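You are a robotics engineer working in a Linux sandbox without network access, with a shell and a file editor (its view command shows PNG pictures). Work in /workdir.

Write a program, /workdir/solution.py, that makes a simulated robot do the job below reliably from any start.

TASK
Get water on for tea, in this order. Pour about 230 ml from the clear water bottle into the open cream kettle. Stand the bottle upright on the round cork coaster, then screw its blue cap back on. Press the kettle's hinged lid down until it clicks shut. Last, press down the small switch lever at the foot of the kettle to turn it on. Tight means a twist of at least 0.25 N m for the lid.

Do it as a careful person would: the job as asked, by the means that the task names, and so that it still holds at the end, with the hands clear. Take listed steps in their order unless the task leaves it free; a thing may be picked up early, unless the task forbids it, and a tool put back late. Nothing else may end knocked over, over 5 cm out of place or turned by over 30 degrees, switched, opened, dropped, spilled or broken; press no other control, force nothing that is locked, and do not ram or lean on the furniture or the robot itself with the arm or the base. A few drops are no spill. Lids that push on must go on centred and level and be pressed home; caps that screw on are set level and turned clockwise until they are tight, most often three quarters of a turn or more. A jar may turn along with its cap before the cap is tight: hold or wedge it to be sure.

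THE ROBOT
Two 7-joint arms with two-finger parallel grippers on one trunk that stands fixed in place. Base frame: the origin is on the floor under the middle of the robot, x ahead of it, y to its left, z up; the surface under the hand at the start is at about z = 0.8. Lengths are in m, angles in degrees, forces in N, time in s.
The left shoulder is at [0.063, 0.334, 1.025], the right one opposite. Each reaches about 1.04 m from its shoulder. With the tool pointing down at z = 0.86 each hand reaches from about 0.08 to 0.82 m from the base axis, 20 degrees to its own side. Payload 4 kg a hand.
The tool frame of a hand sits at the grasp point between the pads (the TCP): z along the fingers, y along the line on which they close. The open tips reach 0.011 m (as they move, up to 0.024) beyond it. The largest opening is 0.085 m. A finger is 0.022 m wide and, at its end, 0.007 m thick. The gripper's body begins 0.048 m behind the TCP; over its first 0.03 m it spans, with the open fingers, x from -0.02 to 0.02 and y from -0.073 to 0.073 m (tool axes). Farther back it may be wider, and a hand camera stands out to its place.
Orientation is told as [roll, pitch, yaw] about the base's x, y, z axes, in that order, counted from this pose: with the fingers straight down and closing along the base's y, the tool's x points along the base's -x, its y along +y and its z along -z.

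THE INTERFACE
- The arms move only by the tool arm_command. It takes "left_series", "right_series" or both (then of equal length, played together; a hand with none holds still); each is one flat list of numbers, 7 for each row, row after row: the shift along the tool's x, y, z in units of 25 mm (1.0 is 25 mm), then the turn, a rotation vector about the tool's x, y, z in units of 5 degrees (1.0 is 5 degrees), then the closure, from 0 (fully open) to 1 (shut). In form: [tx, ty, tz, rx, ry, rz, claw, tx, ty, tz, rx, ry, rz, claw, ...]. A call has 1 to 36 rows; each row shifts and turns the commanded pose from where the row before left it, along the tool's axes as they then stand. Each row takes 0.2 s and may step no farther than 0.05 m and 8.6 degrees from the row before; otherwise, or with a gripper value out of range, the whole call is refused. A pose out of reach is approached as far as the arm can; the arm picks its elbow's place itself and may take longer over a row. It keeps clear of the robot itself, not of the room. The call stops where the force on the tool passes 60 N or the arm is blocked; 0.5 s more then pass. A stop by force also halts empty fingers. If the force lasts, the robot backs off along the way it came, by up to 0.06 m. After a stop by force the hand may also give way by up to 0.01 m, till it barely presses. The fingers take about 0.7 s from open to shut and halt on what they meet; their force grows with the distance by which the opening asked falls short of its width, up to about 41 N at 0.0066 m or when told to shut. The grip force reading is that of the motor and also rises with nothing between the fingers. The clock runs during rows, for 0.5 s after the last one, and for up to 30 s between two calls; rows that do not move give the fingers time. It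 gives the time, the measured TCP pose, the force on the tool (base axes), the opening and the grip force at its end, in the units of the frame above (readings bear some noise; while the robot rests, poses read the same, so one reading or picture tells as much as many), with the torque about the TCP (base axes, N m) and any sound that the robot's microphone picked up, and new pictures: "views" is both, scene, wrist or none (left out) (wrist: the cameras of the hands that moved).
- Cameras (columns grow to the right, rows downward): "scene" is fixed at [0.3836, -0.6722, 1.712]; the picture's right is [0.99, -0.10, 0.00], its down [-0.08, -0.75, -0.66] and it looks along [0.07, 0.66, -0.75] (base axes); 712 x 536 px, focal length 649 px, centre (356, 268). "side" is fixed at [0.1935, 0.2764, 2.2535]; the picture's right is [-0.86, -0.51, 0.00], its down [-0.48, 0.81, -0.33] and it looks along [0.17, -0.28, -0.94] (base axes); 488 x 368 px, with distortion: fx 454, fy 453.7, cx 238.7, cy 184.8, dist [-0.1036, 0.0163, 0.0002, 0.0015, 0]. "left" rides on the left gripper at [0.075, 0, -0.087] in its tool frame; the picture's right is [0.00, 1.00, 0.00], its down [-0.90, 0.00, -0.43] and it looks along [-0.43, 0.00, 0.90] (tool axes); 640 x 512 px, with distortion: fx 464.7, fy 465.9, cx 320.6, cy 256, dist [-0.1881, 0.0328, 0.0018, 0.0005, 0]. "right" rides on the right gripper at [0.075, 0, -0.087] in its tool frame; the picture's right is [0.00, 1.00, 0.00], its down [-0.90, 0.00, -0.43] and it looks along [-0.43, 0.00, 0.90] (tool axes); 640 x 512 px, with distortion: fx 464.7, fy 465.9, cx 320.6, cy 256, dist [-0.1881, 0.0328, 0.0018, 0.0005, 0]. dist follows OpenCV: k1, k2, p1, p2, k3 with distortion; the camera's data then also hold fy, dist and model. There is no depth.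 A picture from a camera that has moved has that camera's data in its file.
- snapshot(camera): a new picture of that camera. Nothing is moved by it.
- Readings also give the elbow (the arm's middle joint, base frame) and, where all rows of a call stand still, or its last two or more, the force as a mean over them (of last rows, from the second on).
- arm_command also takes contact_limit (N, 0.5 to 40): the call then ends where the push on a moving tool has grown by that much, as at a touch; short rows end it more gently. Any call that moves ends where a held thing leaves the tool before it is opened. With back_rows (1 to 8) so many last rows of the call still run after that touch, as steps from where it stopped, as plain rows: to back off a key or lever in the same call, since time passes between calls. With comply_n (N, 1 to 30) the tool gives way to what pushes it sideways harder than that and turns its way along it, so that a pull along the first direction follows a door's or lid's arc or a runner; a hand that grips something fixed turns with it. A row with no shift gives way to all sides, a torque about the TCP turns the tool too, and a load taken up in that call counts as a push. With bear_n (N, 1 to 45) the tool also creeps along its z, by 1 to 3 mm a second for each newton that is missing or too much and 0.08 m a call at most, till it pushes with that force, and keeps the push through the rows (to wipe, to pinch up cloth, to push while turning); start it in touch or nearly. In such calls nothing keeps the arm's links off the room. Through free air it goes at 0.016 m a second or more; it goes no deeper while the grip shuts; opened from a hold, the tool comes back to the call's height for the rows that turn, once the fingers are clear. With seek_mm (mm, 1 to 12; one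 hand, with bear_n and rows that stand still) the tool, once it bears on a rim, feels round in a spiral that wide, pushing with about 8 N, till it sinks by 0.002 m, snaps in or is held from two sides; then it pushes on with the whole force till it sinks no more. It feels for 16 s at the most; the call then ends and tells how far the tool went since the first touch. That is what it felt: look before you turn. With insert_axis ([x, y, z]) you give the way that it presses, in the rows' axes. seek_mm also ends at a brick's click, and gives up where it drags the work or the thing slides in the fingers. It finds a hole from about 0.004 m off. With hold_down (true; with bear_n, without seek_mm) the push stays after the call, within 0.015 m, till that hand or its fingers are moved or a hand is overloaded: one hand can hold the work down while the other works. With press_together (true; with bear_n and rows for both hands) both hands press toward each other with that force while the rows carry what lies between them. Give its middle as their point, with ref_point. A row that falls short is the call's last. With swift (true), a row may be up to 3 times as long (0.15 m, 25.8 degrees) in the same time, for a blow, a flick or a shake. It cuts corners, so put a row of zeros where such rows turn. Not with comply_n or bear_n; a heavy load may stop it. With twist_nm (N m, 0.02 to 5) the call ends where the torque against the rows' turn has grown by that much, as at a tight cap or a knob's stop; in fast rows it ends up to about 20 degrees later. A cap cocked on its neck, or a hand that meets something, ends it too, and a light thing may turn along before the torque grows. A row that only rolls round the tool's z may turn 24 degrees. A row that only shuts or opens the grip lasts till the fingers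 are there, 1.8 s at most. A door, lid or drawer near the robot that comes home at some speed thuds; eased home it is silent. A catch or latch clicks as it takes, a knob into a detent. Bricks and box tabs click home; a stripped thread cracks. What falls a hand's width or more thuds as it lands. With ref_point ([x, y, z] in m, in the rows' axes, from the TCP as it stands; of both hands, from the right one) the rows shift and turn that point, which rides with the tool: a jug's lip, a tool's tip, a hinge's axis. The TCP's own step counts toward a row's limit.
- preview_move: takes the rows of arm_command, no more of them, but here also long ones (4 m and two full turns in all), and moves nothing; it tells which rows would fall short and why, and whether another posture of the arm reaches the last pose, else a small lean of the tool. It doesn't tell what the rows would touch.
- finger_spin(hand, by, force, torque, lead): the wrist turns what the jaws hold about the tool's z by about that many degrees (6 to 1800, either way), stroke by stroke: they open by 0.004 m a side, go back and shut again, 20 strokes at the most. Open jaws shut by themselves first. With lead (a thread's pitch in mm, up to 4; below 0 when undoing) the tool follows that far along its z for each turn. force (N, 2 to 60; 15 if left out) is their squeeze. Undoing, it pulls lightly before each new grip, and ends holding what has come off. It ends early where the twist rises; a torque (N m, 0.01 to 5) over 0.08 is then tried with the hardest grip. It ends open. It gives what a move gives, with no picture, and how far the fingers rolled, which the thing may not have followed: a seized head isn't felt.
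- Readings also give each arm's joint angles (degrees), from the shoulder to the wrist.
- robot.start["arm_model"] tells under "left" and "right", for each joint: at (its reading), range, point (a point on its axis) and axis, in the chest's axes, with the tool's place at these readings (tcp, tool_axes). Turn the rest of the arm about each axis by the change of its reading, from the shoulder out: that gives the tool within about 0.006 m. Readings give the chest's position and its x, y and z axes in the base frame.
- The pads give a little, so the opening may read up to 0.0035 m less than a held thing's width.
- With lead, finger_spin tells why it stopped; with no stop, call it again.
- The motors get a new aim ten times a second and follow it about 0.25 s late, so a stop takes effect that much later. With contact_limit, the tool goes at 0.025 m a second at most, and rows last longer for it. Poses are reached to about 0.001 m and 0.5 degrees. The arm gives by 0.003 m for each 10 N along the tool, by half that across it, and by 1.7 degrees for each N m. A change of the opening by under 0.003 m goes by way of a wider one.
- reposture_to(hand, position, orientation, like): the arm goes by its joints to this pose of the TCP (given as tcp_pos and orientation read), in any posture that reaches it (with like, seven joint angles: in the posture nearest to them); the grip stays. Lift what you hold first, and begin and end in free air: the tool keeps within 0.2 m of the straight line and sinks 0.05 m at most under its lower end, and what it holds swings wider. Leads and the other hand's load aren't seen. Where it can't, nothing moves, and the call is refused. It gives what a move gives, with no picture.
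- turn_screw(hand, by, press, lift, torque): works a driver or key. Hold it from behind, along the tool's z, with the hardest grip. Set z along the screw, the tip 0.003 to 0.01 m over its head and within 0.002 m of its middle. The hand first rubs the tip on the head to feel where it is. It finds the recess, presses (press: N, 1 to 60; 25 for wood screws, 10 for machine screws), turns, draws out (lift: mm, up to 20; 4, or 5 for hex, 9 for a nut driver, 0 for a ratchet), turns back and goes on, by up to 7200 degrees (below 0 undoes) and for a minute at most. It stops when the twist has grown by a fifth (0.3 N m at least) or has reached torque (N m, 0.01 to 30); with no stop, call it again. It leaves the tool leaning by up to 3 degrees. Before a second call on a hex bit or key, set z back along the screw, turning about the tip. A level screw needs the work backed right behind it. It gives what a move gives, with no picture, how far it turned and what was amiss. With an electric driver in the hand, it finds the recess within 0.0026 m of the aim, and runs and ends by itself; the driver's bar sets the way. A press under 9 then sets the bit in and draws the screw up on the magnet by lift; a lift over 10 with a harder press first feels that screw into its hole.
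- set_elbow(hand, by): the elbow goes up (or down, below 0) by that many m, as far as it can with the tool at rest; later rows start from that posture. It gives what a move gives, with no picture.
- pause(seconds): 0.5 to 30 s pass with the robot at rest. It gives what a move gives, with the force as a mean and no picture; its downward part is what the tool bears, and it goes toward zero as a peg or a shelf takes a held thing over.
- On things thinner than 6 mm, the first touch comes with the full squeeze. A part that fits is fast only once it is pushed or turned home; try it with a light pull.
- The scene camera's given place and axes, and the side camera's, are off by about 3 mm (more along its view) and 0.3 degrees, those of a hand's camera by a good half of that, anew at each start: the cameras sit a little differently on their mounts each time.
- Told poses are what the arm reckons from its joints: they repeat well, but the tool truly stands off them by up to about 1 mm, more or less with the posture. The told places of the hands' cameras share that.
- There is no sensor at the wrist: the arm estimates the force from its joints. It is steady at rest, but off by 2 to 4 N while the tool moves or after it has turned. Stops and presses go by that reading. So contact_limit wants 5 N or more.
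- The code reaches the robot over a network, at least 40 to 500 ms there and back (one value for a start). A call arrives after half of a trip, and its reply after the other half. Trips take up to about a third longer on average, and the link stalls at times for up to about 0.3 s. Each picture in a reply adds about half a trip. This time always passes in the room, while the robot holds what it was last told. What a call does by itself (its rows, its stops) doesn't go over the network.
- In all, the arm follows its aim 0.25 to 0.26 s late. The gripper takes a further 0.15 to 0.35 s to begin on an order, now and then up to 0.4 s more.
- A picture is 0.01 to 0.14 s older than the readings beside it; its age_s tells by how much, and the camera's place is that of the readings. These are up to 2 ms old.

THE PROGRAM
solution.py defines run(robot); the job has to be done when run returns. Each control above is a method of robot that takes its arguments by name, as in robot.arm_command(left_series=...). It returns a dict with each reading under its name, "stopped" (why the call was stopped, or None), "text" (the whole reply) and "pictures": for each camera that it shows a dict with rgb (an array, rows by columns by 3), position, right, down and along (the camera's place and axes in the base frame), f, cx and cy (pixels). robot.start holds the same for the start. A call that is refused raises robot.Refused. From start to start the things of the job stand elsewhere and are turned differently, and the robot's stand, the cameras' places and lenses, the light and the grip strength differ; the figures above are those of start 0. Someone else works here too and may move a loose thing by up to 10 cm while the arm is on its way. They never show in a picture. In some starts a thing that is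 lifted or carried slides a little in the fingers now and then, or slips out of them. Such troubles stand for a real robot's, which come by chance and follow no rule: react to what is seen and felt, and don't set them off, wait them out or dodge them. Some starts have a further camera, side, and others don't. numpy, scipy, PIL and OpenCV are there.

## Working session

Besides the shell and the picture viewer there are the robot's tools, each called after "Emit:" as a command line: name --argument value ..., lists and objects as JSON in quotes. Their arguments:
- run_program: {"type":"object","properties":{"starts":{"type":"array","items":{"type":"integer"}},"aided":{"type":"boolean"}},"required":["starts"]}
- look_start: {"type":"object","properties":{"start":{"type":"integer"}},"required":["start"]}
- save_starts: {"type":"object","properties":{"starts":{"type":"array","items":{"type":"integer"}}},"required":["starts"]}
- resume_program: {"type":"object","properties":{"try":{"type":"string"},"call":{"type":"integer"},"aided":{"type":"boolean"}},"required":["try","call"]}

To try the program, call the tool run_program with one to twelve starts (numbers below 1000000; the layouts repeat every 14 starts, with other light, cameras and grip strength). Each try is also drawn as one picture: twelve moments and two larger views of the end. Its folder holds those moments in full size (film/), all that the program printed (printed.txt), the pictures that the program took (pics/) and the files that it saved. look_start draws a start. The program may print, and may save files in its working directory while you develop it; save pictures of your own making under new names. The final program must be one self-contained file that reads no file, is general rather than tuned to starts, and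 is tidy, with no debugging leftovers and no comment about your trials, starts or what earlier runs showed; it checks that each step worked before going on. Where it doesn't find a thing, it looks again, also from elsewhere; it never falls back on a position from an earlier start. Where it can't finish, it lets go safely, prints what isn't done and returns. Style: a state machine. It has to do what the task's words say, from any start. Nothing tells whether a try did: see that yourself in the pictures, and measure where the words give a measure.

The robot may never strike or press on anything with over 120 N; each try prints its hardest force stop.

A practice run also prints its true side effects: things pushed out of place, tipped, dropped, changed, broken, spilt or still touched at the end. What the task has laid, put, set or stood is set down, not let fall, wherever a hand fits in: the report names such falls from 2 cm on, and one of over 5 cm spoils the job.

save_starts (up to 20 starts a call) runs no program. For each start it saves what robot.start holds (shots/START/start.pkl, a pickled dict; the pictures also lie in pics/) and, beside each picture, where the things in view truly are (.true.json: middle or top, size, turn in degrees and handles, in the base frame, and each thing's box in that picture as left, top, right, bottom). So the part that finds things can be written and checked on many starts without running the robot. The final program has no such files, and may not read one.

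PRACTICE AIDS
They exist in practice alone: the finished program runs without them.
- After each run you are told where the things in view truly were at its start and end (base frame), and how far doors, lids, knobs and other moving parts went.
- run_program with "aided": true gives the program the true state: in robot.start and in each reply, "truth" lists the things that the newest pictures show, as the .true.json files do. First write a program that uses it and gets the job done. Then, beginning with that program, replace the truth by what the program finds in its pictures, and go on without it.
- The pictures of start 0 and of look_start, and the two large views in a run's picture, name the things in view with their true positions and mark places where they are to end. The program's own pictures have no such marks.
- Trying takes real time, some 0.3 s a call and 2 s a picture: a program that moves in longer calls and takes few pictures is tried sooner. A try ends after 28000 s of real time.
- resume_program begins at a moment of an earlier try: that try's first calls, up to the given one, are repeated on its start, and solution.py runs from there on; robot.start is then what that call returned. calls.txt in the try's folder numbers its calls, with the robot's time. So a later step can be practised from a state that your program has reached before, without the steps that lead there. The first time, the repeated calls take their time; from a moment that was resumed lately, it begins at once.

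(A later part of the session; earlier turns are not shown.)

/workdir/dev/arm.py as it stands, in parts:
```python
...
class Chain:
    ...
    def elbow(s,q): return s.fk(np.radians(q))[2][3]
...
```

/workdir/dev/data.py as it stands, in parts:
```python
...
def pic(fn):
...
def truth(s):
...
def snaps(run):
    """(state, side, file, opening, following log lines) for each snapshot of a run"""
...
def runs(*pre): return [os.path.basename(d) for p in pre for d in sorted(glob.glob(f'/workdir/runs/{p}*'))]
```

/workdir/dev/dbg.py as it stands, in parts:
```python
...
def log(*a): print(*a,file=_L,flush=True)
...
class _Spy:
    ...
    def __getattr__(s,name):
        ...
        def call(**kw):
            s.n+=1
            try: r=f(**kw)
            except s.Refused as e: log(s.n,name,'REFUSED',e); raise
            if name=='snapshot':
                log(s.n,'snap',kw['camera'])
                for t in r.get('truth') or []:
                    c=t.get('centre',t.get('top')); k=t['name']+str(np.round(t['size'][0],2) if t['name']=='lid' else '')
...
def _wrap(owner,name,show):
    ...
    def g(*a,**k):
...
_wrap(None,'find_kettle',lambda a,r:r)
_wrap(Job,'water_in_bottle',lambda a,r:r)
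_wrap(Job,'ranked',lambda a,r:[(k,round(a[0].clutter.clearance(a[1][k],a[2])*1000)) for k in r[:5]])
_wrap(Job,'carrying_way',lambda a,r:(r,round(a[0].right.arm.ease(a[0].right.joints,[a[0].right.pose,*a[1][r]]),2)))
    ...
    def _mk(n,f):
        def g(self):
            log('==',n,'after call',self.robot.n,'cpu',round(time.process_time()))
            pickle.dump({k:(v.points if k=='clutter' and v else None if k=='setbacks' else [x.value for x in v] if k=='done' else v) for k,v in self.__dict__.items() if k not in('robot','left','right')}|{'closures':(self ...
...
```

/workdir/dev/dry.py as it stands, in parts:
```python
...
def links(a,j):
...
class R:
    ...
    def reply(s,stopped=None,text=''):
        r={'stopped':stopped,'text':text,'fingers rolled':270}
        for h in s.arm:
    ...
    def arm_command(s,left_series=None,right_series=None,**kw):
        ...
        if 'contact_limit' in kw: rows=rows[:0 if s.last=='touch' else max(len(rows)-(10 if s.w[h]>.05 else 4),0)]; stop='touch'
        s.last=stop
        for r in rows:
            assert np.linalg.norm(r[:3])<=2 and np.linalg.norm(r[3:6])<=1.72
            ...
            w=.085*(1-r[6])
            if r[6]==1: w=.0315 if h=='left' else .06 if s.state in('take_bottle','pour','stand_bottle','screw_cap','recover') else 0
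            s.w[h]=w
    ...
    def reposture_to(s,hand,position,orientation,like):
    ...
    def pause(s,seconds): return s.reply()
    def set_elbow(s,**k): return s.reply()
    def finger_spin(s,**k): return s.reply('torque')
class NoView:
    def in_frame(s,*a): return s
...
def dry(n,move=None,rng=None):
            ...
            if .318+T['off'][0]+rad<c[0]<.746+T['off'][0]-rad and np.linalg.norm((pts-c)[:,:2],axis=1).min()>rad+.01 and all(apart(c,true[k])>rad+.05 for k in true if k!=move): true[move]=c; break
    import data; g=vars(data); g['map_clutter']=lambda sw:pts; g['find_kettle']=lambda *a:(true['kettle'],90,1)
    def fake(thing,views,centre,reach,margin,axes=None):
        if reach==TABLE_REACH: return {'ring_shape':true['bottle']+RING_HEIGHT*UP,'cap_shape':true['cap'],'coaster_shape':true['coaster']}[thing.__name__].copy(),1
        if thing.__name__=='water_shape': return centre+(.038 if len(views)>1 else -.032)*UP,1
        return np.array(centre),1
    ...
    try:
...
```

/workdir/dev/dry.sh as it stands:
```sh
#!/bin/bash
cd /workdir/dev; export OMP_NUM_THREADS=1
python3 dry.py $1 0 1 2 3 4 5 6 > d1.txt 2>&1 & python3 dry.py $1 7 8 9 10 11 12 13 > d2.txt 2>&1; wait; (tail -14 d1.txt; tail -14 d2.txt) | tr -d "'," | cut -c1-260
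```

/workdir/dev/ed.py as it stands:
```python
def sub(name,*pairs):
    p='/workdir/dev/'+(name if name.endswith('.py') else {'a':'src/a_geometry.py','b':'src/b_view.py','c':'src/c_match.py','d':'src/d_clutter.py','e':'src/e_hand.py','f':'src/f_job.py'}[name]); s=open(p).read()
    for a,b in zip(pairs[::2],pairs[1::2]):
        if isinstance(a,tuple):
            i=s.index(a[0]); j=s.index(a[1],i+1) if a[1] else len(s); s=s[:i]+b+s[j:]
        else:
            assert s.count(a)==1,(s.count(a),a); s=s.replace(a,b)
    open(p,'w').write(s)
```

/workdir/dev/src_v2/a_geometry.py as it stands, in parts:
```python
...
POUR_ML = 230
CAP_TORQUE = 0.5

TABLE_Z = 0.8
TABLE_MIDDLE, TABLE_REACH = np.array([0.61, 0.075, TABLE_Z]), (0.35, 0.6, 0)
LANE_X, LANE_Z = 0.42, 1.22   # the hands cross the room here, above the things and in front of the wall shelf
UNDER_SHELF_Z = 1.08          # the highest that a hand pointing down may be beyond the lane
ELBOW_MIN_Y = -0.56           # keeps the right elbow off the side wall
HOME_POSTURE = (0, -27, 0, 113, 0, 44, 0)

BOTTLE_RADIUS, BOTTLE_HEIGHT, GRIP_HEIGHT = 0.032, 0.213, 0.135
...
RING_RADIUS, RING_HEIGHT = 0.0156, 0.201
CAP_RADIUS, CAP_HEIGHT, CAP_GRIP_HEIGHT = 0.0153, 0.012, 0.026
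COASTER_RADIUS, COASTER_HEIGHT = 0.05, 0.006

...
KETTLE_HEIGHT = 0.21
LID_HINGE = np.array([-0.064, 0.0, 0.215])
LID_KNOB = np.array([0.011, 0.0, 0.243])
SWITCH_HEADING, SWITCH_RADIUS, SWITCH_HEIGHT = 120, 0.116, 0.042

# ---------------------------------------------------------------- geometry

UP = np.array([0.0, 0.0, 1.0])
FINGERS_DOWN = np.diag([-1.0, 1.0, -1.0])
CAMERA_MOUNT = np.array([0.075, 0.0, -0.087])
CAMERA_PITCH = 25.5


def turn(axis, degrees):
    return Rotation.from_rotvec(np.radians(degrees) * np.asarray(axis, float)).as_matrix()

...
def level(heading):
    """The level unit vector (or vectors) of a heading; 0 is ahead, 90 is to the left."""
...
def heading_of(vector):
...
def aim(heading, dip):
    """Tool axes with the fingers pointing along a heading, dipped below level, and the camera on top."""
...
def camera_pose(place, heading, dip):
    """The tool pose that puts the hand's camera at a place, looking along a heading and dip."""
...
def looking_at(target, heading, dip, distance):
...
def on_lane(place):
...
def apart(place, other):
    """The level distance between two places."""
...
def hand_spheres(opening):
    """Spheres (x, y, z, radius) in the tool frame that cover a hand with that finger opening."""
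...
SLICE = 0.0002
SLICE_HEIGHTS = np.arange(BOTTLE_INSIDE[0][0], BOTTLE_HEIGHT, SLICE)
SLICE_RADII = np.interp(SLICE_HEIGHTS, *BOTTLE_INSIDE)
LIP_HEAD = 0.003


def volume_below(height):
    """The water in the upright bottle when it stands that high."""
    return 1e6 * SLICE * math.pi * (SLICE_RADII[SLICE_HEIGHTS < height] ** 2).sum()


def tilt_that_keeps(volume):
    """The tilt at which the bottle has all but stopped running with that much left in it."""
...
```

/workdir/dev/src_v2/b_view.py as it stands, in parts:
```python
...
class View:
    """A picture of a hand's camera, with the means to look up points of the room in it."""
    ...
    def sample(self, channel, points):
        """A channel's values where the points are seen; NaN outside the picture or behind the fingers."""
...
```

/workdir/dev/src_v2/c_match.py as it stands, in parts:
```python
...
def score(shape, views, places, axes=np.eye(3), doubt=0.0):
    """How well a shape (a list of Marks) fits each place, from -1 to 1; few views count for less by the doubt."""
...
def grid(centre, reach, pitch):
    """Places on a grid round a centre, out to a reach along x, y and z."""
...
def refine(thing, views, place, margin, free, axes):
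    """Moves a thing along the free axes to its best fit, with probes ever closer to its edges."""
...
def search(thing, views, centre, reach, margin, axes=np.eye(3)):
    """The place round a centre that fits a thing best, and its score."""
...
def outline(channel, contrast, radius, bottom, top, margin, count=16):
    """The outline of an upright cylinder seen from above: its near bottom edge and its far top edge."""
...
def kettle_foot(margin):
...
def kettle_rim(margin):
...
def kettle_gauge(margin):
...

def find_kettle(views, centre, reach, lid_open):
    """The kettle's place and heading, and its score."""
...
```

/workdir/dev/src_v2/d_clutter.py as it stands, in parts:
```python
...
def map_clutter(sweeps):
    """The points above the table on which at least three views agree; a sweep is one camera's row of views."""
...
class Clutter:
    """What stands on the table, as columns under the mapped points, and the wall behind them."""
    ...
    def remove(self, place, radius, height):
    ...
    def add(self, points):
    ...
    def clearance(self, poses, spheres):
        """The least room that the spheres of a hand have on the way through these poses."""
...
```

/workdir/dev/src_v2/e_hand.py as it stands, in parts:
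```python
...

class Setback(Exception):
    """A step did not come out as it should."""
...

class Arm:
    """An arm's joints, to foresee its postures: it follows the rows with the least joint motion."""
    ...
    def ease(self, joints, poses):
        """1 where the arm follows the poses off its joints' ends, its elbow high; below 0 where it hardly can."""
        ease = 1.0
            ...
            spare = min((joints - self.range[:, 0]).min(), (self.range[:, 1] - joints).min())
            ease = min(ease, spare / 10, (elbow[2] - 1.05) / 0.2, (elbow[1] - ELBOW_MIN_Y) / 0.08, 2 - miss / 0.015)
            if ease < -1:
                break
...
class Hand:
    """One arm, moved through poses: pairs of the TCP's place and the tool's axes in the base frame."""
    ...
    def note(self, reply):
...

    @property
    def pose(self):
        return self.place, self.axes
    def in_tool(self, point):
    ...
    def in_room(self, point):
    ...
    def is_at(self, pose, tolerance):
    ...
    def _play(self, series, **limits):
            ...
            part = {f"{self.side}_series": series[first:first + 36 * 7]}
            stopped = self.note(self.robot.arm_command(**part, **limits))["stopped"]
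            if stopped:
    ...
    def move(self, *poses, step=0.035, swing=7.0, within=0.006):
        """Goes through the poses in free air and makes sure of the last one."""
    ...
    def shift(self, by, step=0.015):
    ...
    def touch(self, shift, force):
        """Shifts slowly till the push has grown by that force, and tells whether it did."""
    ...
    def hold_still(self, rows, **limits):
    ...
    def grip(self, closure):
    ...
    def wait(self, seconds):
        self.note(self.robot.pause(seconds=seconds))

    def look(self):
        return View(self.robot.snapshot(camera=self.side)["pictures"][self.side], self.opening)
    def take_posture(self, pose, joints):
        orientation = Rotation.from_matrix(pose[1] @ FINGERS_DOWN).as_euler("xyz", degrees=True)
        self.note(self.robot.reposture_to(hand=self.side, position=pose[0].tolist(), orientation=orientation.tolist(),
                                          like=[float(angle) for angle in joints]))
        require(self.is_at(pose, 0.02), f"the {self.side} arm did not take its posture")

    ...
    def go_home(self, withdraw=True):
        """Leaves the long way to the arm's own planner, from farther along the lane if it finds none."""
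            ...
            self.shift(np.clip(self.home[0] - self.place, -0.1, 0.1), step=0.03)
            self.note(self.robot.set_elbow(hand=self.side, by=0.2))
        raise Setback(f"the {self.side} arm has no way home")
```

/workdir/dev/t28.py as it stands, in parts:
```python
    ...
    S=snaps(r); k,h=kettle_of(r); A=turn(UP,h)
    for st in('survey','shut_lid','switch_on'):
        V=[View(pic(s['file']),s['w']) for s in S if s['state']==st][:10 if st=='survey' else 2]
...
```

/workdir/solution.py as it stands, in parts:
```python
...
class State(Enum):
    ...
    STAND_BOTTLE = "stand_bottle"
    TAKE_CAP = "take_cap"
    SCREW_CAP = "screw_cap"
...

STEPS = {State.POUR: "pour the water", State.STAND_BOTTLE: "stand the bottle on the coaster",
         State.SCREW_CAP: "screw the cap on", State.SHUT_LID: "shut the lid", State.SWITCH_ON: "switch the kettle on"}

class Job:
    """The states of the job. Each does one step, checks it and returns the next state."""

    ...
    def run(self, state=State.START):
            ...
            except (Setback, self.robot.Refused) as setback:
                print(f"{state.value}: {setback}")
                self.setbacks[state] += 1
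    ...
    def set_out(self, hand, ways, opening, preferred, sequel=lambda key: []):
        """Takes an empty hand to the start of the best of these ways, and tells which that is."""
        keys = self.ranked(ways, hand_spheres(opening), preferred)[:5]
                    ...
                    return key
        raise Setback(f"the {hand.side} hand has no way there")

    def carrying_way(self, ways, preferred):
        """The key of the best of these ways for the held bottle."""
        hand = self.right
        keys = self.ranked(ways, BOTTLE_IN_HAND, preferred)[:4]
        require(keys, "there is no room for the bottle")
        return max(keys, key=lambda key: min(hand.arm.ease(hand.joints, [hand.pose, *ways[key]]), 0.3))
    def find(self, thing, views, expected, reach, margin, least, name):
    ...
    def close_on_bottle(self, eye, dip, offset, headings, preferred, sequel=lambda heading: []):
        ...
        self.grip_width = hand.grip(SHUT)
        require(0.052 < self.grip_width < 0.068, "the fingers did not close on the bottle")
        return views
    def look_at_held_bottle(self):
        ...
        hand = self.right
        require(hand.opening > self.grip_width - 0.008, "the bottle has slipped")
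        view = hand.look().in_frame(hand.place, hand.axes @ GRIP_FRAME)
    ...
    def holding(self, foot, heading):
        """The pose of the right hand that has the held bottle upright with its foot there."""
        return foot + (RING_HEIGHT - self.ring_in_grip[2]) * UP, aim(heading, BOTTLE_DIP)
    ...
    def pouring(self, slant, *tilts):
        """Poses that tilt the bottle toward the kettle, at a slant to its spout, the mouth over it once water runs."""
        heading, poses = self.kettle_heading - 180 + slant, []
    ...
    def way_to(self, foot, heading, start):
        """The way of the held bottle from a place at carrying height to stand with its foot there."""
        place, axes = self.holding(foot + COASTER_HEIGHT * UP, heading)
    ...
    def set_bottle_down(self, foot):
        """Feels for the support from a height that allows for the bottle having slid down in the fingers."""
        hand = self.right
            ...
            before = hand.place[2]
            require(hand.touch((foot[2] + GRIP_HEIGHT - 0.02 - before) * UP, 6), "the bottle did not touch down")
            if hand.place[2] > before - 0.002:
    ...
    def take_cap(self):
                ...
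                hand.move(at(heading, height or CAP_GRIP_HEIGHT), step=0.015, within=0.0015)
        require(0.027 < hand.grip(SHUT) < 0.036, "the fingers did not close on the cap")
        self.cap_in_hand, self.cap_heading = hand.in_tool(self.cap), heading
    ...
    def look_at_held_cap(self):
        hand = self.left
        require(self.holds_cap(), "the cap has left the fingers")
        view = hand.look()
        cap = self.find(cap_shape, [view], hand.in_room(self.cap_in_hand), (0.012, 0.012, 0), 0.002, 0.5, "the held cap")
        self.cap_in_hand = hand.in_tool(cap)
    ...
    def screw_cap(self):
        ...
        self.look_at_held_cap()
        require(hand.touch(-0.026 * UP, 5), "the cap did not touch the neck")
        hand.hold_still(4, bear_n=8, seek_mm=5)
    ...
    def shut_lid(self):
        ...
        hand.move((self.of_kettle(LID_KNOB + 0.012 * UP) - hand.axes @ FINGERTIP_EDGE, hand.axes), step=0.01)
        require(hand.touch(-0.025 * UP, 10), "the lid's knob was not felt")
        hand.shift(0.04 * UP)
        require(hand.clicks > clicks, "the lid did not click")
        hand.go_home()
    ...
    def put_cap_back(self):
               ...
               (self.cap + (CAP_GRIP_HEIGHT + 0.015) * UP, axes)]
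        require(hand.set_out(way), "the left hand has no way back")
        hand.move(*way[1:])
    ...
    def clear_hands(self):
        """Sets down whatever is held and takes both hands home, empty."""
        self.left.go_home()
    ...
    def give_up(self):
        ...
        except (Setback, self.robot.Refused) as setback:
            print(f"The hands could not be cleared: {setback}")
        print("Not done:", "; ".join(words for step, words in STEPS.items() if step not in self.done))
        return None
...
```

```bash
cd /workdir/dev; cat > src/f_job.py <<'E'

# ---------------------------------------------------------------- the job

SHUT, OPEN, CAP_OPEN = 1.0, 0.0, 0.42
FINGERTIP, FINGERTIP_EDGE = np.array([0.0, 0.0, 0.024]), np.array([-0.011, 0.0, 0.024])
BOTTLE_DIP, PRESS_DIP, CARRY_Z = 30, 62, 1.13
GRIP_FRAME = aim(0, BOTTLE_DIP).T   # in the tool frame: z along the held bottle, x away from the hand
BOTTLE_IN_HAND = np.vstack([hand_spheres(0.06),
                            [(*GRIP_FRAME @ (z * UP), 0.033) for z in np.arange(-0.11, 0.03, 0.02)]])
CAREFULLY = {"step": 0.02, "swing": 4.0}
ATTEMPTS = 4


class State(Enum):
    START = "start"
    SURVEY = "survey"
    TAKE_BOTTLE = "take_bottle"
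    POUR = "pour"
    STAND_BOTTLE = "stand_bottle"
    TAKE_CAP = "take_cap"
    SET_CAP = "set_cap"
    SCREW_CAP = "screw_cap"
    SHUT_LID = "shut_lid"
    SWITCH_ON = "switch_on"
    RECOVER = "recover"
    GIVE_UP = "give_up"


STEPS = {State.POUR: "pour the water",
         State.STAND_BOTTLE: "stand the bottle on the coaster",
         State.SCREW_CAP: "screw the cap on",
         State.SHUT_LID: "shut the lid",
         State.SWITCH_ON: "switch the kettle on"}


class Job:
    """The states of the job. Each does one step, checks it and returns the next state."""

    def __init__(self, robot):
        self.robot = robot
        self.left, self.right = Hand(robot, "left"), Hand(robot, "right")
        self.done, self.setbacks = set(), Counter()
        self.clutter = self.bottle = self.cap = self.coaster = None
        self.kettle = self.kettle_heading = self.lid_is_open = None
        self.full_ml = self.grip_width = self.ring_in_grip = self.lean = self.slant = None
        self.cap_in_hand = self.cap_heading = None
        self.cap_is_in_thread = False

    def run(self, state=State.START):
        while state:
            try:
                state = getattr(self, state.value)()
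            except (Setback, self.robot.Refused) as setback:
                print(f"{state.value}: {setback}")
                self.setbacks[state] += 1
                state = State.RECOVER if self.setbacks[state] < ATTEMPTS else State.GIVE_UP

    def next_state(self, *finished):
        self.done.update(finished)
        step = next((step for step in STEPS if step not in self.done), None)
        if step in (State.POUR, State.STAND_BOTTLE) and not self.holds_bottle():
            return State.TAKE_BOTTLE
        return State.TAKE_CAP if step is State.SCREW_CAP else step

    # ---- shared means

    def ranked(self, ways, spheres, preferred):
        """The keys of the passable ways: by their room, and with room enough, by nearness to the preferred key."""
        room = {key: self.clutter.clearance(way, spheres) for key, way in ways.items()}
        return sorted((key for key in ways if room[key] > -0.02),
                      key=lambda key: 3e-4 * abs(key - preferred) - min(room[key], 0.015))

    def set_out(self, hand, ways, opening, preferred, sequel=lambda key: []):
        """Takes an empty hand to the start of the best of these ways, and tells which that is."""
        keys = self.ranked(ways, hand_spheres(opening), preferred)[:5]
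        for least in (0.3, -0.5):
            for key in keys:
                if hand.set_out(ways[key] + sequel(key), least):
                    return key
        raise Setback(f"the {hand.side} hand has no way there")

    def carrying_way(self, ways, preferred):
        """The key of the best of these ways for the held bottle."""
        hand = self.right
        keys = self.ranked(ways, BOTTLE_IN_HAND, preferred)[:4]
        require(keys, "there is no room for the bottle")
        return max(keys, key=lambda key: min(hand.arm.ease(hand.joints, [hand.pose, *ways[key]]), 0.3))

    def holds_bottle(self):
        return self.right.closure == SHUT and self.right.opening > 0.015

    def holds_cap(self):
        return self.left.closure == SHUT and self.left.opening > 0.008

    # ---- survey

    def start(self):
        self.left.go_home(withdraw=False)
        self.right.go_home(withdraw=False)
        return State.SURVEY

    def sweep(self, hand, first_y):
        """A row of views of the table; after each survey that failed, from other places."""
        other = self.setbacks[State.SURVEY]
        views = []
        for i in range(5):
            place = [0.35 + 0.05 * (i % 2), first_y - (0.1 * i + 0.025 * other) * hand.outward, 1.34 - 0.015 * other]
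            hand.move(camera_pose(place, -5 * (i + 1) * hand.outward, 64.5 - 7 * (i % 2)))
            views.append(hand.look())
        hand.move(hand.home)
        return views

    def survey(self):
        sweeps = [self.sweep(self.right, -0.36), self.sweep(self.left, 0.44)]
        views = sweeps[0] + sweeps[1]
        self.clutter = Clutter(map_clutter(sweeps))
        self.kettle, self.kettle_heading, self.lid_is_open = find_kettle(views, TABLE_MIDDLE, TABLE_REACH)
        require(self.lid_is_open or State.POUR in self.done, "the kettle is not open")
        if State.SCREW_CAP not in self.done:
            self.coaster = find_coaster(views, TABLE_MIDDLE, TABLE_REACH)
            self.bottle = find_bottle(views, TABLE_MIDDLE + COASTER_HEIGHT / 2 * UP, TABLE_REACH)
            self.bottle[2] = TABLE_Z + COASTER_HEIGHT * (apart(self.bottle, self.coaster) < COASTER_RADIUS)
            if apart(self.bottle, self.coaster) > ON_COASTER + 0.003:
                self.done.discard(State.STAND_BOTTLE)
            self.cap = find_cap(views, TABLE_MIDDLE, TABLE_REACH)
            self.clutter.remove(self.bottle, BOTTLE_RADIUS + 0.016, BOTTLE_HEIGHT + 0.02)
            self.clutter.remove(self.cap, CAP_RADIUS + 0.012, 0.05)
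        return self.next_state()

    # ---- the bottle

    def close_on_bottle(self, eye, dip, offset, headings, preferred, sequel=lambda heading: []):
        """The right hand comes up to the bottle and grips it, guided by the camera of the hand given as its eye.

        Returns that camera's views, each with the place at which it showed the bottle.
        """
        hand = self.right
        aside = np.zeros(3) if eye is hand else np.array([0, -0.22, 0])

        def near(heading, back):
            axes = aim(heading, BOTTLE_DIP)
            return self.bottle + GRIP_HEIGHT * UP - back * axes[:, 2], axes

        def gripping(heading):
            return near(heading, 0)[0] + turn(UP, heading) @ offset, aim(heading, dip)

        def way(heading):
            start, axes = near(heading, 0.15)
            return [(on_lane(start) + aside, axes), (start + 0.1 * UP, axes), (start, axes), gripping(heading)]

        hand.grip(OPEN)
        heading = self.set_out(hand, {heading: way(heading) for heading in headings}, 0.085, preferred, sequel)
        hand.move(*way(heading)[1:3])
        sightings = []
        for back in (0.07, 0.02, None):
            view = eye.look()
            seen = find_bottle([view], self.bottle, (0.03, 0.03, 0))
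            require(apart(seen, self.bottle) < 0.015, "the bottle is no longer where it was")
            self.bottle = seen
            sightings.append((view, seen))
            hand.move(near(heading, back) if back else gripping(heading), step=0.015, swing=4, within=0.002)
        self.grip_width = hand.grip(SHUT)
        self.ring_in_grip, self.lean = (RING_HEIGHT - GRIP_HEIGHT) * UP, 0.0
        require(0.052 < self.grip_width < 0.068, "the fingers did not close on the bottle")
        return sightings

    def look_at_held_bottle(self):
        """Finds the bottle's ring in the grip's frame, and gives the view."""
        hand = self.right
        require(hand.opening > self.grip_width - 0.008, "the bottle has slipped")
        view = hand.look()
        self.ring_in_grip = find(ring_shape, [view.in_frame(hand.place, hand.axes @ GRIP_FRAME)],
                                 (RING_HEIGHT - GRIP_HEIGHT) * UP, (0.024, 0.003, 0.03), 0.003, 0.3, "the held bottle")
        return view

    def holding(self, foot, heading):
        """The pose of the right hand that has the held bottle upright with its foot there."""
        axes = aim(heading, BOTTLE_DIP - self.lean)
        return foot + RING_HEIGHT * UP - axes @ GRIP_FRAME @ (self.ring_in_grip * [1, 0, 1]), axes

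    def take_bottle(self):
        hand = self.right
        self.ring_in_grip, self.lean = (RING_HEIGHT - GRIP_HEIGHT) * UP, 0.0

        def lifting(heading):
            return [self.holding(self.bottle + height * UP - back * level(heading), heading)
                    for height, back in ((0.015, 0.003), (0.15, 0.015), (CARRY_Z - TABLE_Z - GRIP_HEIGHT, 0.12))]

        def sequel(heading):
            way = lifting(heading) + ([] if State.POUR in self.done else self.pouring(-25, 0, 45, 90, 45, 0))
            return way + self.way_to(self.coaster, 50, way[-1][0])

        sightings = self.close_on_bottle(hand, BOTTLE_DIP, np.zeros(3), range(-20, 65, 5), 15, sequel)
        if self.full_ml is None:
            heights = [find(water_shape, [view], foot + 0.1 * UP, (0, 0, 0.06), 0.001, 0.3, "the water")[2] - foot[2]
                       for view, foot in sightings[:2]]
            require(np.ptp(heights) < 0.005, "the water's level is unclear")
            self.full_ml = volume_below(np.mean(heights))
        way = lifting(heading_of(hand.axes[:, 2]))
        hand.move(way[0], step=0.005)
        hand.wait(1)
        self.look_at_held_bottle()
        hand.move(*way[1:], **CAREFULLY)
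        self.look_at_held_bottle()
        return self.next_state()

    def pouring(self, slant, *tilts):
        """Poses that tilt the bottle toward the kettle, at a slant to its spout, the mouth over it once water runs."""
        heading, poses = self.kettle_heading - 180 + slant, []
        place, axes = self.holding(-BOTTLE_HEIGHT * UP, heading + 75)
        for tilt in tilts:
            back = np.interp(tilt, [0, 45, 65], [0.17, 0.06, 0.018])
            height = KETTLE_HEIGHT + np.interp(tilt, [0, 45, 70, 88], [0.2, 0.16, 0.115, 0.095])
            tipped = turn(level(heading + 90), tilt)
            poses.append((self.kettle - back * level(heading) + height * UP + tipped @ place, tipped @ axes))
        return poses

    def tip_back(self):
        """Rights a tilted bottle along the way by which it was tilted."""
        hand = self.right
        tilt = math.degrees(math.asin(min(abs(hand.axes[2, 1]), 1)))
        if tilt > 3:
            hand.move(*self.pouring(self.slant, *(less for less in (70, 65, 45, 20, 0) if less < tilt)), **CAREFULLY)

    def pour(self):
        """Tilts the bottle to where just the rest stays in it, so that pouring once more adds nothing."""
        hand, rest = self.right, self.full_ml - POUR_ML
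        ways = {slant: self.pouring(slant, 0, 20, 45, 65, 80, 92) for slant in range(-35, 0, 10)}
        self.slant = self.carrying_way(ways, -25)
        hand.move(ways[self.slant][0], **CAREFULLY)
        find(kettle_rim, [self.look_at_held_bottle()], self.kettle, (0.012, 0.012, 0), 0.003, 0.35,
             "the kettle's rim", turn(UP, self.kettle_heading))
        tilt = tilt_that_keeps(rest)
        hand.move(*self.pouring(self.slant, 20, 45, 55, 65), step=0.02, swing=3.5)
        hand.move(*self.pouring(self.slant, *np.linspace(65, tilt, 6)[1:]), step=0.02, swing=0.6, within=0.002)
        hand.wait(16)
        self.tip_back()
        hand.wait(1)
        view = self.look_at_held_bottle().in_frame(hand.place, hand.axes @ GRIP_FRAME)
        expected = self.ring_in_grip - (RING_HEIGHT - height_of(rest)) * UP
        surface = find(water_shape, [view], expected, (0.04, 0.004, 0.02), 0.001, 0.48, "the lowered water")
        self.lean = math.degrees(math.atan2(*(self.ring_in_grip - surface)[[0, 2]]))
        return self.next_state(State.POUR)

    def way_to(self, foot, heading, start):
        """The way of the held bottle from a place at carrying height to stand with its foot there."""
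        place, axes = self.holding(foot + COASTER_HEIGHT * UP, heading)
        corner = np.array([min(place[0], LANE_X + 0.06), start[1], CARRY_Z])
        return [(corner, aim(heading / 2, BOTTLE_DIP)), (np.array([*place[:2], CARRY_Z]), axes), (place, axes)]

    def set_bottle_down(self):
        """Feels for the support from a height that allows for the bottle having slid down in the fingers."""
        hand = self.right
        slid = np.interp(self.grip_width - hand.opening, [0, 0.015, 0.03], [0, 0.035, 0.06])
        place, axes = self.holding(self.bottle, heading_of(hand.axes[:, 2]))
        if hand.place[2] > place[2] + slid + 0.03:
            hand.move((place + (slid + 0.025) * UP, axes), step=0.012, swing=3, within=0.002)
        for _ in range(4):
            before = hand.place[2]
            require(hand.touch((place[2] - 0.025 - before) * UP, 6), "the bottle did not touch down")
            if hand.place[2] > before - 0.002:
                break
        self.let_go_of_bottle()

    def let_go_of_bottle(self):
        self.right.grip(OPEN)
        self.right.shift(-0.08 * aim(heading_of(self.right.axes[:, 2]), BOTTLE_DIP)[:, 2])

    def coaster_stays(self):
        before, self.coaster = self.coaster, find_coaster([self.left.look()], self.coaster, (0.13, 0.13, 0))
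        if apart(before, self.coaster) < 0.01:
            self.coaster = before
        return self.coaster is before

    def bring_over_coaster(self):
        """Carries the bottle to just above the coaster, or tells that the coaster has been moved meanwhile."""
        hand = self.right
        ways = {heading: self.way_to(self.coaster, heading, hand.place) for heading in range(20, 80, 10)}
        heading = self.carrying_way(ways, 50)
        hand.move(*ways[heading][:2], **CAREFULLY)
        if not self.coaster_stays():
            return False
        if hand.opening < self.grip_width - 0.008:
            return True
        hand.move(self.holding(self.coaster + 0.07 * UP, heading), step=0.012)
        if self.coaster_stays():
            return True
        hand.move(ways[heading][1], **CAREFULLY)
        return False

    def stand_bottle(self):
        hand, eye = self.right, self.left
        require(eye.set_out([looking_at(self.coaster + 0.05 * UP, -50, 50, 0.48)]), "the coaster cannot be watched")
        self.coaster_stays()
        require(any(self.bring_over_coaster() for _ in range(ATTEMPTS)), "the coaster does not stay put")
        self.bottle = self.coaster + COASTER_HEIGHT * UP
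        self.set_bottle_down()
        self.bottle = find_bottle([eye.look()], self.bottle, (0.03, 0.03, 0))
        require(self.coaster_stays() and apart(self.bottle, self.coaster) < ON_COASTER, "the bottle is off the coaster")
        hand.go_home()
        eye.go_home()
        return self.next_state(State.STAND_BOTTLE)

    # ---- the cap

    def take_cap(self):
        hand = self.left
        rim = level(np.arange(0, 360, 10))
        self.clutter.add(np.vstack([self.bottle + BOTTLE_RADIUS * rim + 0.15 * UP,
                                    self.bottle + RING_RADIUS * rim + BOTTLE_HEIGHT * UP]))

        def at(heading, height):
            return self.cap + height * UP, aim(heading, 90)

        def way(heading):
            front = np.array([LANE_X, self.cap[1], UNDER_SHELF_Z + 0.03])
            return [(front, aim(heading / 2, 90)), at(heading, UNDER_SHELF_Z - TABLE_Z), at(heading, CAP_GRIP_HEIGHT)]

        hand.grip(CAP_OPEN)
        heading = self.set_out(hand, {heading: way(heading) for heading in range(-180, 130, 10)}, 0.05, 0)
        self.clutter.remove(self.bottle, BOTTLE_RADIUS + 0.002, BOTTLE_HEIGHT + 0.02)
        hand.move(way(heading)[1])
        for height in (0.13, 0.06, CAP_GRIP_HEIGHT, None):
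            seen = find_cap([hand.look()], self.cap, (0.03, 0.03, 0))
            require(apart(seen, self.cap) < 0.015, "the cap is no longer where it was")
            self.cap = seen
            if height or not hand.is_at(at(heading, CAP_GRIP_HEIGHT), 0.002):
                hand.move(at(heading, height or CAP_GRIP_HEIGHT), step=0.015, within=0.0015)
        require(0.027 < hand.grip(SHUT) < 0.036, "the fingers did not close on the cap")
        self.cap_in_hand, self.cap_heading = hand.in_tool(self.cap), heading
        hand.move(at(heading, CAP_GRIP_HEIGHT + 0.012), step=0.005)
        hand.wait(1)
        self.look_at_held_cap()
        hand.move(at(heading, UNDER_SHELF_Z - TABLE_Z), step=0.025)
        self.look_at_held_cap()
        return State.SET_CAP

    def look_at_held_cap(self):
        hand = self.left
        require(self.holds_cap(), "the cap has left the fingers")
        view = hand.look()
        cap = find(cap_shape, [view], hand.in_room(self.cap_in_hand), (0.012, 0.012, 0), 0.002, 0.55, "the held cap")
        self.cap_in_hand = hand.in_tool(cap)
        return view

    def set_cap(self):
        """The right hand holds the bottle, drawn back by what its grip pushed it; the left sets the cap on the neck."""
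        hand, holder, heading = self.left, self.right, 90
        axes, hover = aim(heading, 90), np.array([*self.bottle[:2], UNDER_SHELF_Z])
        hand.move(((hand.place + hover) / 2, aim((heading + self.cap_heading) / 2, 90)),
                  (hover - 0.02 * level(heading), axes), step=0.025)
        self.close_on_bottle(hand, 18, np.array([-0.005, 0, -0.007]), range(30, 75, 5), 50)
        pushed = find_bottle([hand.look()], self.bottle, (0.015, 0.015, 0)) - self.bottle
        holder.move((holder.place - pushed * GRIP_HEIGHT / RING_HEIGHT, holder.axes), within=0.001)
        self.bottle = find_bottle([self.look_at_held_cap()], self.bottle, (0.015, 0.015, 0))
        lip = self.bottle + BOTTLE_HEIGHT * UP
        hand.move((lip + 0.012 * UP - axes @ self.cap_in_hand, axes), step=0.01, within=0.001)
        require(hand.touch(-0.028 * UP, 5), "the cap did not touch the neck")
        if hand.in_room(self.cap_in_hand)[2] > lip[2] - 0.0035:
            hand.hold_still(4, bear_n=8, seek_mm=5)
        require(self.holds_cap(), "the cap has left the fingers")
        return State.SCREW_CAP

    def screw_cap(self):
        hand, turned, is_tight = self.left, 0, False
        self.cap_is_in_thread = True
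        while not is_tight and turned < 1000:
            reply = hand.order("finger_spin", hand="left", by=360, force=20, torque=CAP_TORQUE, lead=CAP_LEAD)
            is_tight = "torque" in (reply["stopped"] or "")
            require(is_tight or not reply["stopped"], f"the turning was stopped: {reply['stopped']}")
            turned += abs(reply["fingers rolled"]) if is_tight else 360
        require(is_tight, "the cap does not get tight")
        require(turned > 170, "the cap is cocked")
        self.cap_is_in_thread = False
        self.done.add(State.SCREW_CAP)
        hand.grip(CAP_OPEN)
        hand.shift((UNDER_SHELF_Z - hand.place[2]) * UP)
        self.let_go_of_bottle()
        if not is_capped(self.right.look(), self.bottle):
            self.done.remove(State.SCREW_CAP)
            raise Setback("the cap is not on the bottle")
        hand.go_home()
        self.right.go_home()
        return self.next_state()

    # ---- the kettle

    def of_kettle(self, point):
        return self.kettle + turn(UP, self.kettle_heading) @ point

    def look_at_kettle(self):
        hand, views = self.right, []
        hand.grip(OPEN)
        for heading in (25, -5):
            hand.move(looking_at(self.kettle + 0.1 * UP, heading, 62, 0.45))
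            views.append(hand.look())
        self.kettle, self.kettle_heading, self.lid_is_open = find_kettle(views, self.kettle, (0.12, 0.12, 0))

    def shut_lid(self):
        """The shut fingers push the lid over from behind, then press on its knob."""
        hand = self.right
        self.look_at_kettle()

        def behind_lid(slant, angle, gap):
            axes = aim(self.kettle_heading + slant, PRESS_DIP)
            return self.of_kettle(LID_HINGE + turn([0, -1, 0], angle) @ [0.107, 0, gap]) - axes @ FINGERTIP, axes

        def way(slant):
            start, axes = behind_lid(slant, 82, 0.045)
            return [(on_lane(start), axes), (np.array([*start[:2], LANE_Z - 0.02]), axes), (start, axes)]

        def push(slant):
            return [behind_lid(slant, angle, 0.012 if angle > 30 else 0.02) for angle in (82, 70, 55, 40, 25, 12)]

        hand.grip(SHUT)
        clicks = hand.clicks
        slant = self.set_out(hand, {slant: way(slant) for slant in (-20, -40, -60)}, 0, -40, push)
        hand.move(*way(slant)[1:])
        hand.move(*push(slant), step=0.008, swing=3)
        for force in (10, 20):
            hand.move((self.of_kettle(LID_KNOB + 0.012 * UP) - hand.axes @ FINGERTIP_EDGE, hand.axes), step=0.01)
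            require(hand.touch(-0.025 * UP, force), "the lid's knob was not felt")
            if hand.clicks > clicks:
                break
        hand.shift(0.04 * UP)
        require(hand.clicks > clicks or not self.lid_is_open, "the lid did not click")
        hand.go_home()
        self.look_at_kettle()
        require(not self.lid_is_open, "the lid is still open")
        return self.next_state(State.SHUT_LID)

    def switch_on(self):
        hand = self.right
        paddle = self.of_kettle(SWITCH_RADIUS * level(SWITCH_HEADING) + SWITCH_HEIGHT * UP)
        axes = aim(self.kettle_heading + SWITCH_HEADING - 155, PRESS_DIP)

        def above(height):
            return paddle + height * UP - axes @ FINGERTIP_EDGE, axes

        watch = (above(0.27)[0] - 0.03 * level(heading_of(axes[:, 2])), axes)
        hand.grip(SHUT)
        require(hand.set_out([(np.array([*watch[0][:2], 1.15]), axes), watch, above(0)]), "the switch is out of reach")
        hand.move(watch)
        if not is_lit(hand.look(), paddle):
            hand.move(above(0.05), above(0.008), step=0.02, within=0.002)
            hand.touch(-0.02 * UP, 8)
            hand.move(above(0.05), watch)
            require(is_lit(hand.look(), paddle), "the switch's lamp is not lit")
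        self.done.add(State.SWITCH_ON)
        hand.go_home()
        return self.next_state()

    # ---- setbacks

    def unscrew_cap(self):
        hand = self.left
        self.cap_is_in_thread = False
        hand.order("finger_spin", hand="left", by=-540, force=20, torque=2 * CAP_TORQUE, lead=-CAP_LEAD)
        hand.grip(SHUT)
        if hand.touch(0.015 * UP, 10):
            hand.grip(CAP_OPEN)

    def put_bottle_back(self):
        hand = self.right
        self.tip_back()
        if apart(hand.place, self.bottle) > 0.03:
            hand.shift(max(CARRY_Z - hand.place[2], 0) * UP)
            ways = {heading: self.way_to(self.bottle, heading, hand.place) for heading in range(-20, 80, 10)}
            hand.move(*ways[self.carrying_way(ways, 15)][:2], **CAREFULLY)
        self.set_bottle_down()

    def put_cap_back(self):
        hand, axes = self.left, aim(self.cap_heading, 90)
        above = np.array([*self.cap[:2], UNDER_SHELF_Z])
        way = [(on_lane(above), axes), (np.array([*on_lane(above)[:2], UNDER_SHELF_Z + 0.02]), axes), (above, axes),
               (self.cap + (CAP_GRIP_HEIGHT + 0.015) * UP, axes)]
        require(hand.set_out(way), "the left hand has no way back")
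        hand.move(*way[1:])
        hand.touch(-0.02 * UP, 6)
        hand.grip(CAP_OPEN)

    def clear_hands(self):
        """Sets down whatever is held and takes both hands home, empty."""
        if self.cap_is_in_thread:
            self.unscrew_cap()
        self.left.go_home()
        if self.holds_bottle():
            self.put_bottle_back()
        self.right.go_home()
        if self.holds_cap():
            self.put_cap_back()
            self.left.go_home()
        for hand in (self.left, self.right):
            hand.grip(OPEN)

    def recover(self):
        self.clear_hands()
        return State.SURVEY

    def give_up(self):
        try:
            self.clear_hands()
        except (Setback, self.robot.Refused) as setback:
            print(f"The hands could not be cleared: {setback}")
        print("Not done:", "; ".join(words for step, words in STEPS.items() if step not in self.done) or "nothing")
        return None


def run(robot):
    Job(robot).run()
E
python3 - <<'E'
from ed import sub
sub('a','CAP_TORQUE = 0.5\n','CAP_TORQUE, CAP_LEAD = 0.5, 2.7   # N m, and mm a turn\n',
 'ELBOW_MIN_Y = -0.56           # keeps the right elbow off the side wall\n','ELBOW_MIN_Y = -0.56           # keeps the right elbow off the side wall\nMAST = (-0.09, 0.0)           # the robot\'s own, between its arms\n',
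 'CAP_GRIP_HEIGHT = 0.0153, 0.012, 0.026','CAP_GRIP_HEIGHT, CAP_SEAT_HEIGHT = 0.0153, 0.012, 0.026, 0.204',
 'COASTER_RADIUS, COASTER_HEIGHT = 0.05, 0.006','COASTER_RADIUS, COASTER_HEIGHT, ON_COASTER = 0.05, 0.006, 0.014',
 'SWITCH_HEADING, SWITCH_RADIUS, SWITCH_HEIGHT = 120, 0.116, 0.042\n','''SWITCH_HEADING, SWITCH_RADIUS, SWITCH_HEIGHT = 120, 0.116, 0.042


class Setback(Exception):
    """A step did not come out as it should."""


def require(condition, complaint):
    if not condition:
        raise Setback(complaint)

''',
 'LIP_HEAD = 0.003\n','SLICE_VOLUMES = np.cumsum(1e6 * SLICE * math.pi * SLICE_RADII ** 2)\nLIP_HEAD = 0.003   # how far the water stands over the lip when its flow has died down\n',
 '    return 1e6 * SLICE * math.pi * (SLICE_RADII[SLICE_HEIGHTS < height] ** 2).sum()\n','''    return float(np.interp(height, SLICE_HEIGHTS, SLICE_VOLUMES))


def height_of(volume):
    return float(np.interp(volume, SLICE_VOLUMES, SLICE_HEIGHTS))
''')
sub('e',('class Setback','class Arm'),'',
 '''            ease = min(ease, spare / 10, (elbow[2] - 1.05) / 0.2, (elbow[1] - ELBOW_MIN_Y) / 0.08, 2 - miss / 0.015)
''','''            ease = min(ease, spare / 10, 2 - miss / 0.015, (elbow[2] - 1.05) / 0.2,
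                       (elbow[1] - ELBOW_MIN_Y) / 0.08, (apart(elbow, MAST) - 0.15) / 0.05)
''',
 "its elbow high;","its elbow high and clear;",
 '    @property\n    def pose(self):','''    def order(self, control, **arguments):
        """Calls a control and notes the readings. After a refusal they are read anew, as the arm may have moved."""
        try:
            return self.note(getattr(self.robot, control)(**arguments))
        except self.robot.Refused:
            self.note(self.robot.pause(seconds=0.5))
            raise

    @property
    def pose(self):''',
 'self.note(self.robot.arm_command(**part, **limits))["stopped"]','self.order("arm_command", **part, **limits)["stopped"]',
 '        self.note(self.robot.pause(seconds=seconds))\n\n    def look','        self.order("pause", seconds=seconds)\n\n    def look',
 ('        self.note(self.robot.reposture_to(','        require(self.is_at(pose, 0.02)'),'''        self.order("reposture_to", hand=self.side, position=pose[0].tolist(), orientation=orientation.tolist(),
                   like=[float(angle) for angle in joints])
''',
 'self.note(self.robot.set_elbow(hand=self.side, by=0.2))','self.order("set_elbow", hand=self.side, by=0.2)')
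sub('c',('def find_kettle',None),'''def find(thing, views, centre, reach, margin, least, name, axes=np.eye(3)):
    """The place round a centre that fits a thing best, if it fits well enough."""
    place, fit = search(thing, views, centre, reach, margin, axes)
    require(fit > least, f"{name} is not to be seen")
    return place


def find_bottle(views, centre, reach):
    least = 0.16 if len(views) > 2 else 0.3
    return find(ring_shape, views, centre + RING_HEIGHT * UP, reach, 0.003, least, "the bottle") - RING_HEIGHT * UP


def find_cap(views, centre, reach):
    return find(cap_shape, views, centre, reach, 0.004, 0.6, "the cap")


def find_coaster(views, centre, reach):
    return find(coaster_shape, views, centre, reach, 0.006, 0.4, "the coaster")


def find_kettle(views, centre, reach):
    """The kettle's place and heading, and whether its lid is open, as its bare rim tells."""
    def body(margin):
        return kettle_foot(margin) + [outline("light", -0.7, 0.059, KETTLE_HEIGHT, KETTLE_HEIGHT, margin + 0.004)]

    def shut(margin):
        return kettle_foot(margin) + kettle_gauge(margin)

    def opened(margin):
        return shut(margin) + kettle_rim(margin)

    def best_heading(headings, margin):
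        return max(headings, key=lambda heading: score(kettle_gauge(margin), views, place, turn(UP, heading), 1)[0])

    place = find(body, views, centre, reach, 0.006, 0.35, "the kettle")
    heading = best_heading(np.arange(-180, 180, 3), 0.004)
    axes, level_only = turn(UP, heading), np.array([1, 1, 0])
    place = refine(opened, views, place, 0.004, level_only, axes)
    is_open = score(kettle_rim(0.003), views, place, axes)[0] > 0.5
    if not is_open:
        place = refine(shut, views, place, 0.004, level_only, axes)
    heading = best_heading(heading + np.arange(-4, 4.1, 0.5), 0.002)
    require(score(kettle_gauge(0.004), views, place, turn(UP, heading))[0] > 0.3, "the kettle's gauge is not to be seen")
    return place, heading, is_open


def is_capped(view, foot):
    """Whether the top of the bottle that stands there looks more like its cap than like its bare ring."""
    cap, ring = (search(thing, [view], foot + height * UP, (0.015, 0.015, 0), 0.003)[1]
                 for thing, height in ((cap_shape, CAP_SEAT_HEIGHT), (ring_shape, RING_HEIGHT)))
    return cap > max(ring, 0.4)


def is_lit(view, paddle):
    """Whether a blue lamp shines on the switch's paddle."""
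    points = grid(paddle, (0.025, 0.025, 0), 0.001)[None]
    blue, light = (view.sample(channel, points) for channel in (view.blue, view.light))
    return np.any((blue > np.nanmedian(blue) + 0.35) & (light > np.nanmedian(light) + 0.5))

''')
sub('dry.py',"g['find_kettle']=lambda *a:(true['kettle'],90,1)","g['find_kettle']=lambda *a:(true['kettle'],90,not(r.state=='shut_lid' and r.w['right']>0 and r.pressed)); r.pressed=False; g['is_capped']=lambda *a:True; lit=iter([False,True]); g['is_lit']=lambda *a:next(lit)",
 "        s.last=stop\n","        s.last=stop; s.pressed=s.pressed or (stop and s.state=='shut_lid')\n",
 "'stand_bottle','screw_cap'","'stand_bottle','set_cap','screw_cap'",
 "return centre+(.038 if len(views)>1 else -.032)*UP,1","return centre+(.041 if r.state=='take_bottle' else 0)*UP,1",
 "               elbow=","               mast=(apart(links(s.arm[h],j)[0][3],MAST)-.16)*1000,elbow=")
sub('dbg.py',"_wrap(Job,'water_in_bottle',lambda a,r:r)\n","_wrap(None,'is_lit',lambda a,r:r)\n_wrap(None,'is_capped',lambda a,r:r)\n",
  "log('==',n,'after call',self.robot.n,'cpu',round(time.process_time()))","log('==',n,'after call',self.robot.n,'cpu',round(time.process_time()),'lean',self.lean,'full',self.full_ml)",
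  "except s.Refused as e: log(s.n,name,'REFUSED',e); raise","except s.Refused as e: log(s.n,name,'REFUSED',e); s.n-=1; raise")
E
cd ..; dev/dry.sh -; grep -h "finger_" runs/017_start21/log.txt | cut -c150-400; grep -n "fingers rolled" -r dev/e*.py | head -3
```

```text
0  [15 -30 50 -40] [take_br set_car] {screw_cap/r/joint: -2} 5
1  [15 -30 50 -40] [take_br] {} 5
2  [15 -30 50 -40] [take_br set_car] {} 5
3  [15 -30 40 -40] [take_br set_car] {set_cap/r/arms: -1} 5
4  [15 -30 50 -40] [take_br set_car] {} 5
5  [15 -30 50 -40] [take_br] {} 5
6  [15 -30 50 -40] [take_br set_car] {} 5
7  [15 -30 50 -40] [take_br] {} 5
8  [15 -30 50 -40] [take_br stand_l set_car] {} 5
9  [0 -30 50 -40] [take_br] {} 5
10  [15 -30 50 -40] [take_br] {} 5
11  [0 -30 50 -40] [take_br set_car] {} 4
12  [15 -30 50 -40] [take_br set_car] {} 4
13  [10 -30 50 -40] [take_br set_car] {} 4
lead': 2.7} ['fingers rolled: 263.0', 'strokes: 3', 'stopped: the twist at the wrist rose to the torque asked for']
```

```bash
cd /workdir; cat > dev/t28.py <<'E'
exec(open('/workdir/dev/data.py').read())
_score=score
for r in runs('015_start5','016_start15','016_start18','017'):
    S=snaps(r); o=[]; s0=int(r.split('start')[1])%14; kt=truth(s0)['kettle']; k0=np.array([*kt,.8])
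    for st in('survey','shut_lid','switch_on'):
        V=[View(pic(s['file']),s['w']) for s in S if s['state']==st][:10 if st=='survey' else 2]
        if not V: continue
        k,h,op=find_kettle(V,k0,(.12,.12,0)); A=turn(UP,h)
        ko=refine(lambda m:kettle_foot(m)+kettle_gauge(m)+kettle_rim(m),V,k,.004,np.array([1,1,0]),A)
        o.append('%s %s %.0f %d rim %.2f gauge %.2f'%(st[:4],((k-k0)[:2]*1000).round(0),h,op,score(kettle_rim(.003),V,ko,A)[0],score(kettle_gauge(.004),V,k,A)[0]))
    for s in [s for s in S if s['state']=='switch_on'][2:]:
        v=View(pic(s['file']),0); p=k+A@(SWITCH_RADIUS*level(SWITCH_HEADING)+SWITCH_HEIGHT*UP); g=grid(p,(.025,.025,0),.001)[None]
        b=v.sample(v.blue,g); l=v.sample(v.light,g); o.append('%d %.2f'%(is_lit(v,p),np.nanmax(np.minimum((b-np.nanmedian(b))/.35,(l-np.nanmedian(l))/.5))))
    print(r[4:],' | '.join(o))
E
python3 dev/t28.py
```

```text
start5 surv [2. 0.] 90 1 rim 0.73 gauge 0.79
start15 surv [-1. -2.] 90 1 rim 0.85 gauge 0.82 | shut [ 1. -2.] 90 1 rim 0.77 gauge 0.74
start18 surv [1. 2.] 90 1 rim 0.85 gauge 0.80
start20 surv [-1. -5.] 88 1 rim 0.76 gauge 0.78
start21 surv [ 0. -1.] 87 1 rim 0.66 gauge 0.61 | shut [-1. -3.] 87 1 rim 0.80 gauge 0.76 | swit [-1.  1.] 90 0 rim 0.47 gauge 0.77 | 0 0.52 | 1 1.31
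start22 surv [ 2. -3.] 90 1 rim 0.82 gauge 0.81 | shut [ 3. -1.] 90 1 rim 0.80 gauge 0.81 | swit [ 3. -4.] 87 0 rim 0.31 gauge 0.76 | 0 0.56 | 1 1.36
start23 surv [1. 1.] 90 1 rim 0.69 gauge 0.32 | shut [2. 1.] 90 1 rim 0.79 gauge 0.74 | swit [ 1. -2.] 87 0 rim 0.30 gauge 0.80 | 0 0.39 | 1 1.30
start24 surv [-0. -0.] 90 1 rim 0.77 gauge 0.83 | shut [-1.  0.] 90 1 rim 0.83 gauge 0.75 | swit [-1. -2.] 87 0 rim 0.27 gauge 0.74 | 0 0.37 | 1 1.39
start25 surv [ 0. -1.] 90 1 rim 0.76 gauge 0.84 | shut [-0. -4.] 87 1 rim 0.75 gauge 0.78 | swit [-2. -1.] 90 1 rim 0.52 gauge 0.81 | 0 0.34 | 1 1.24
```

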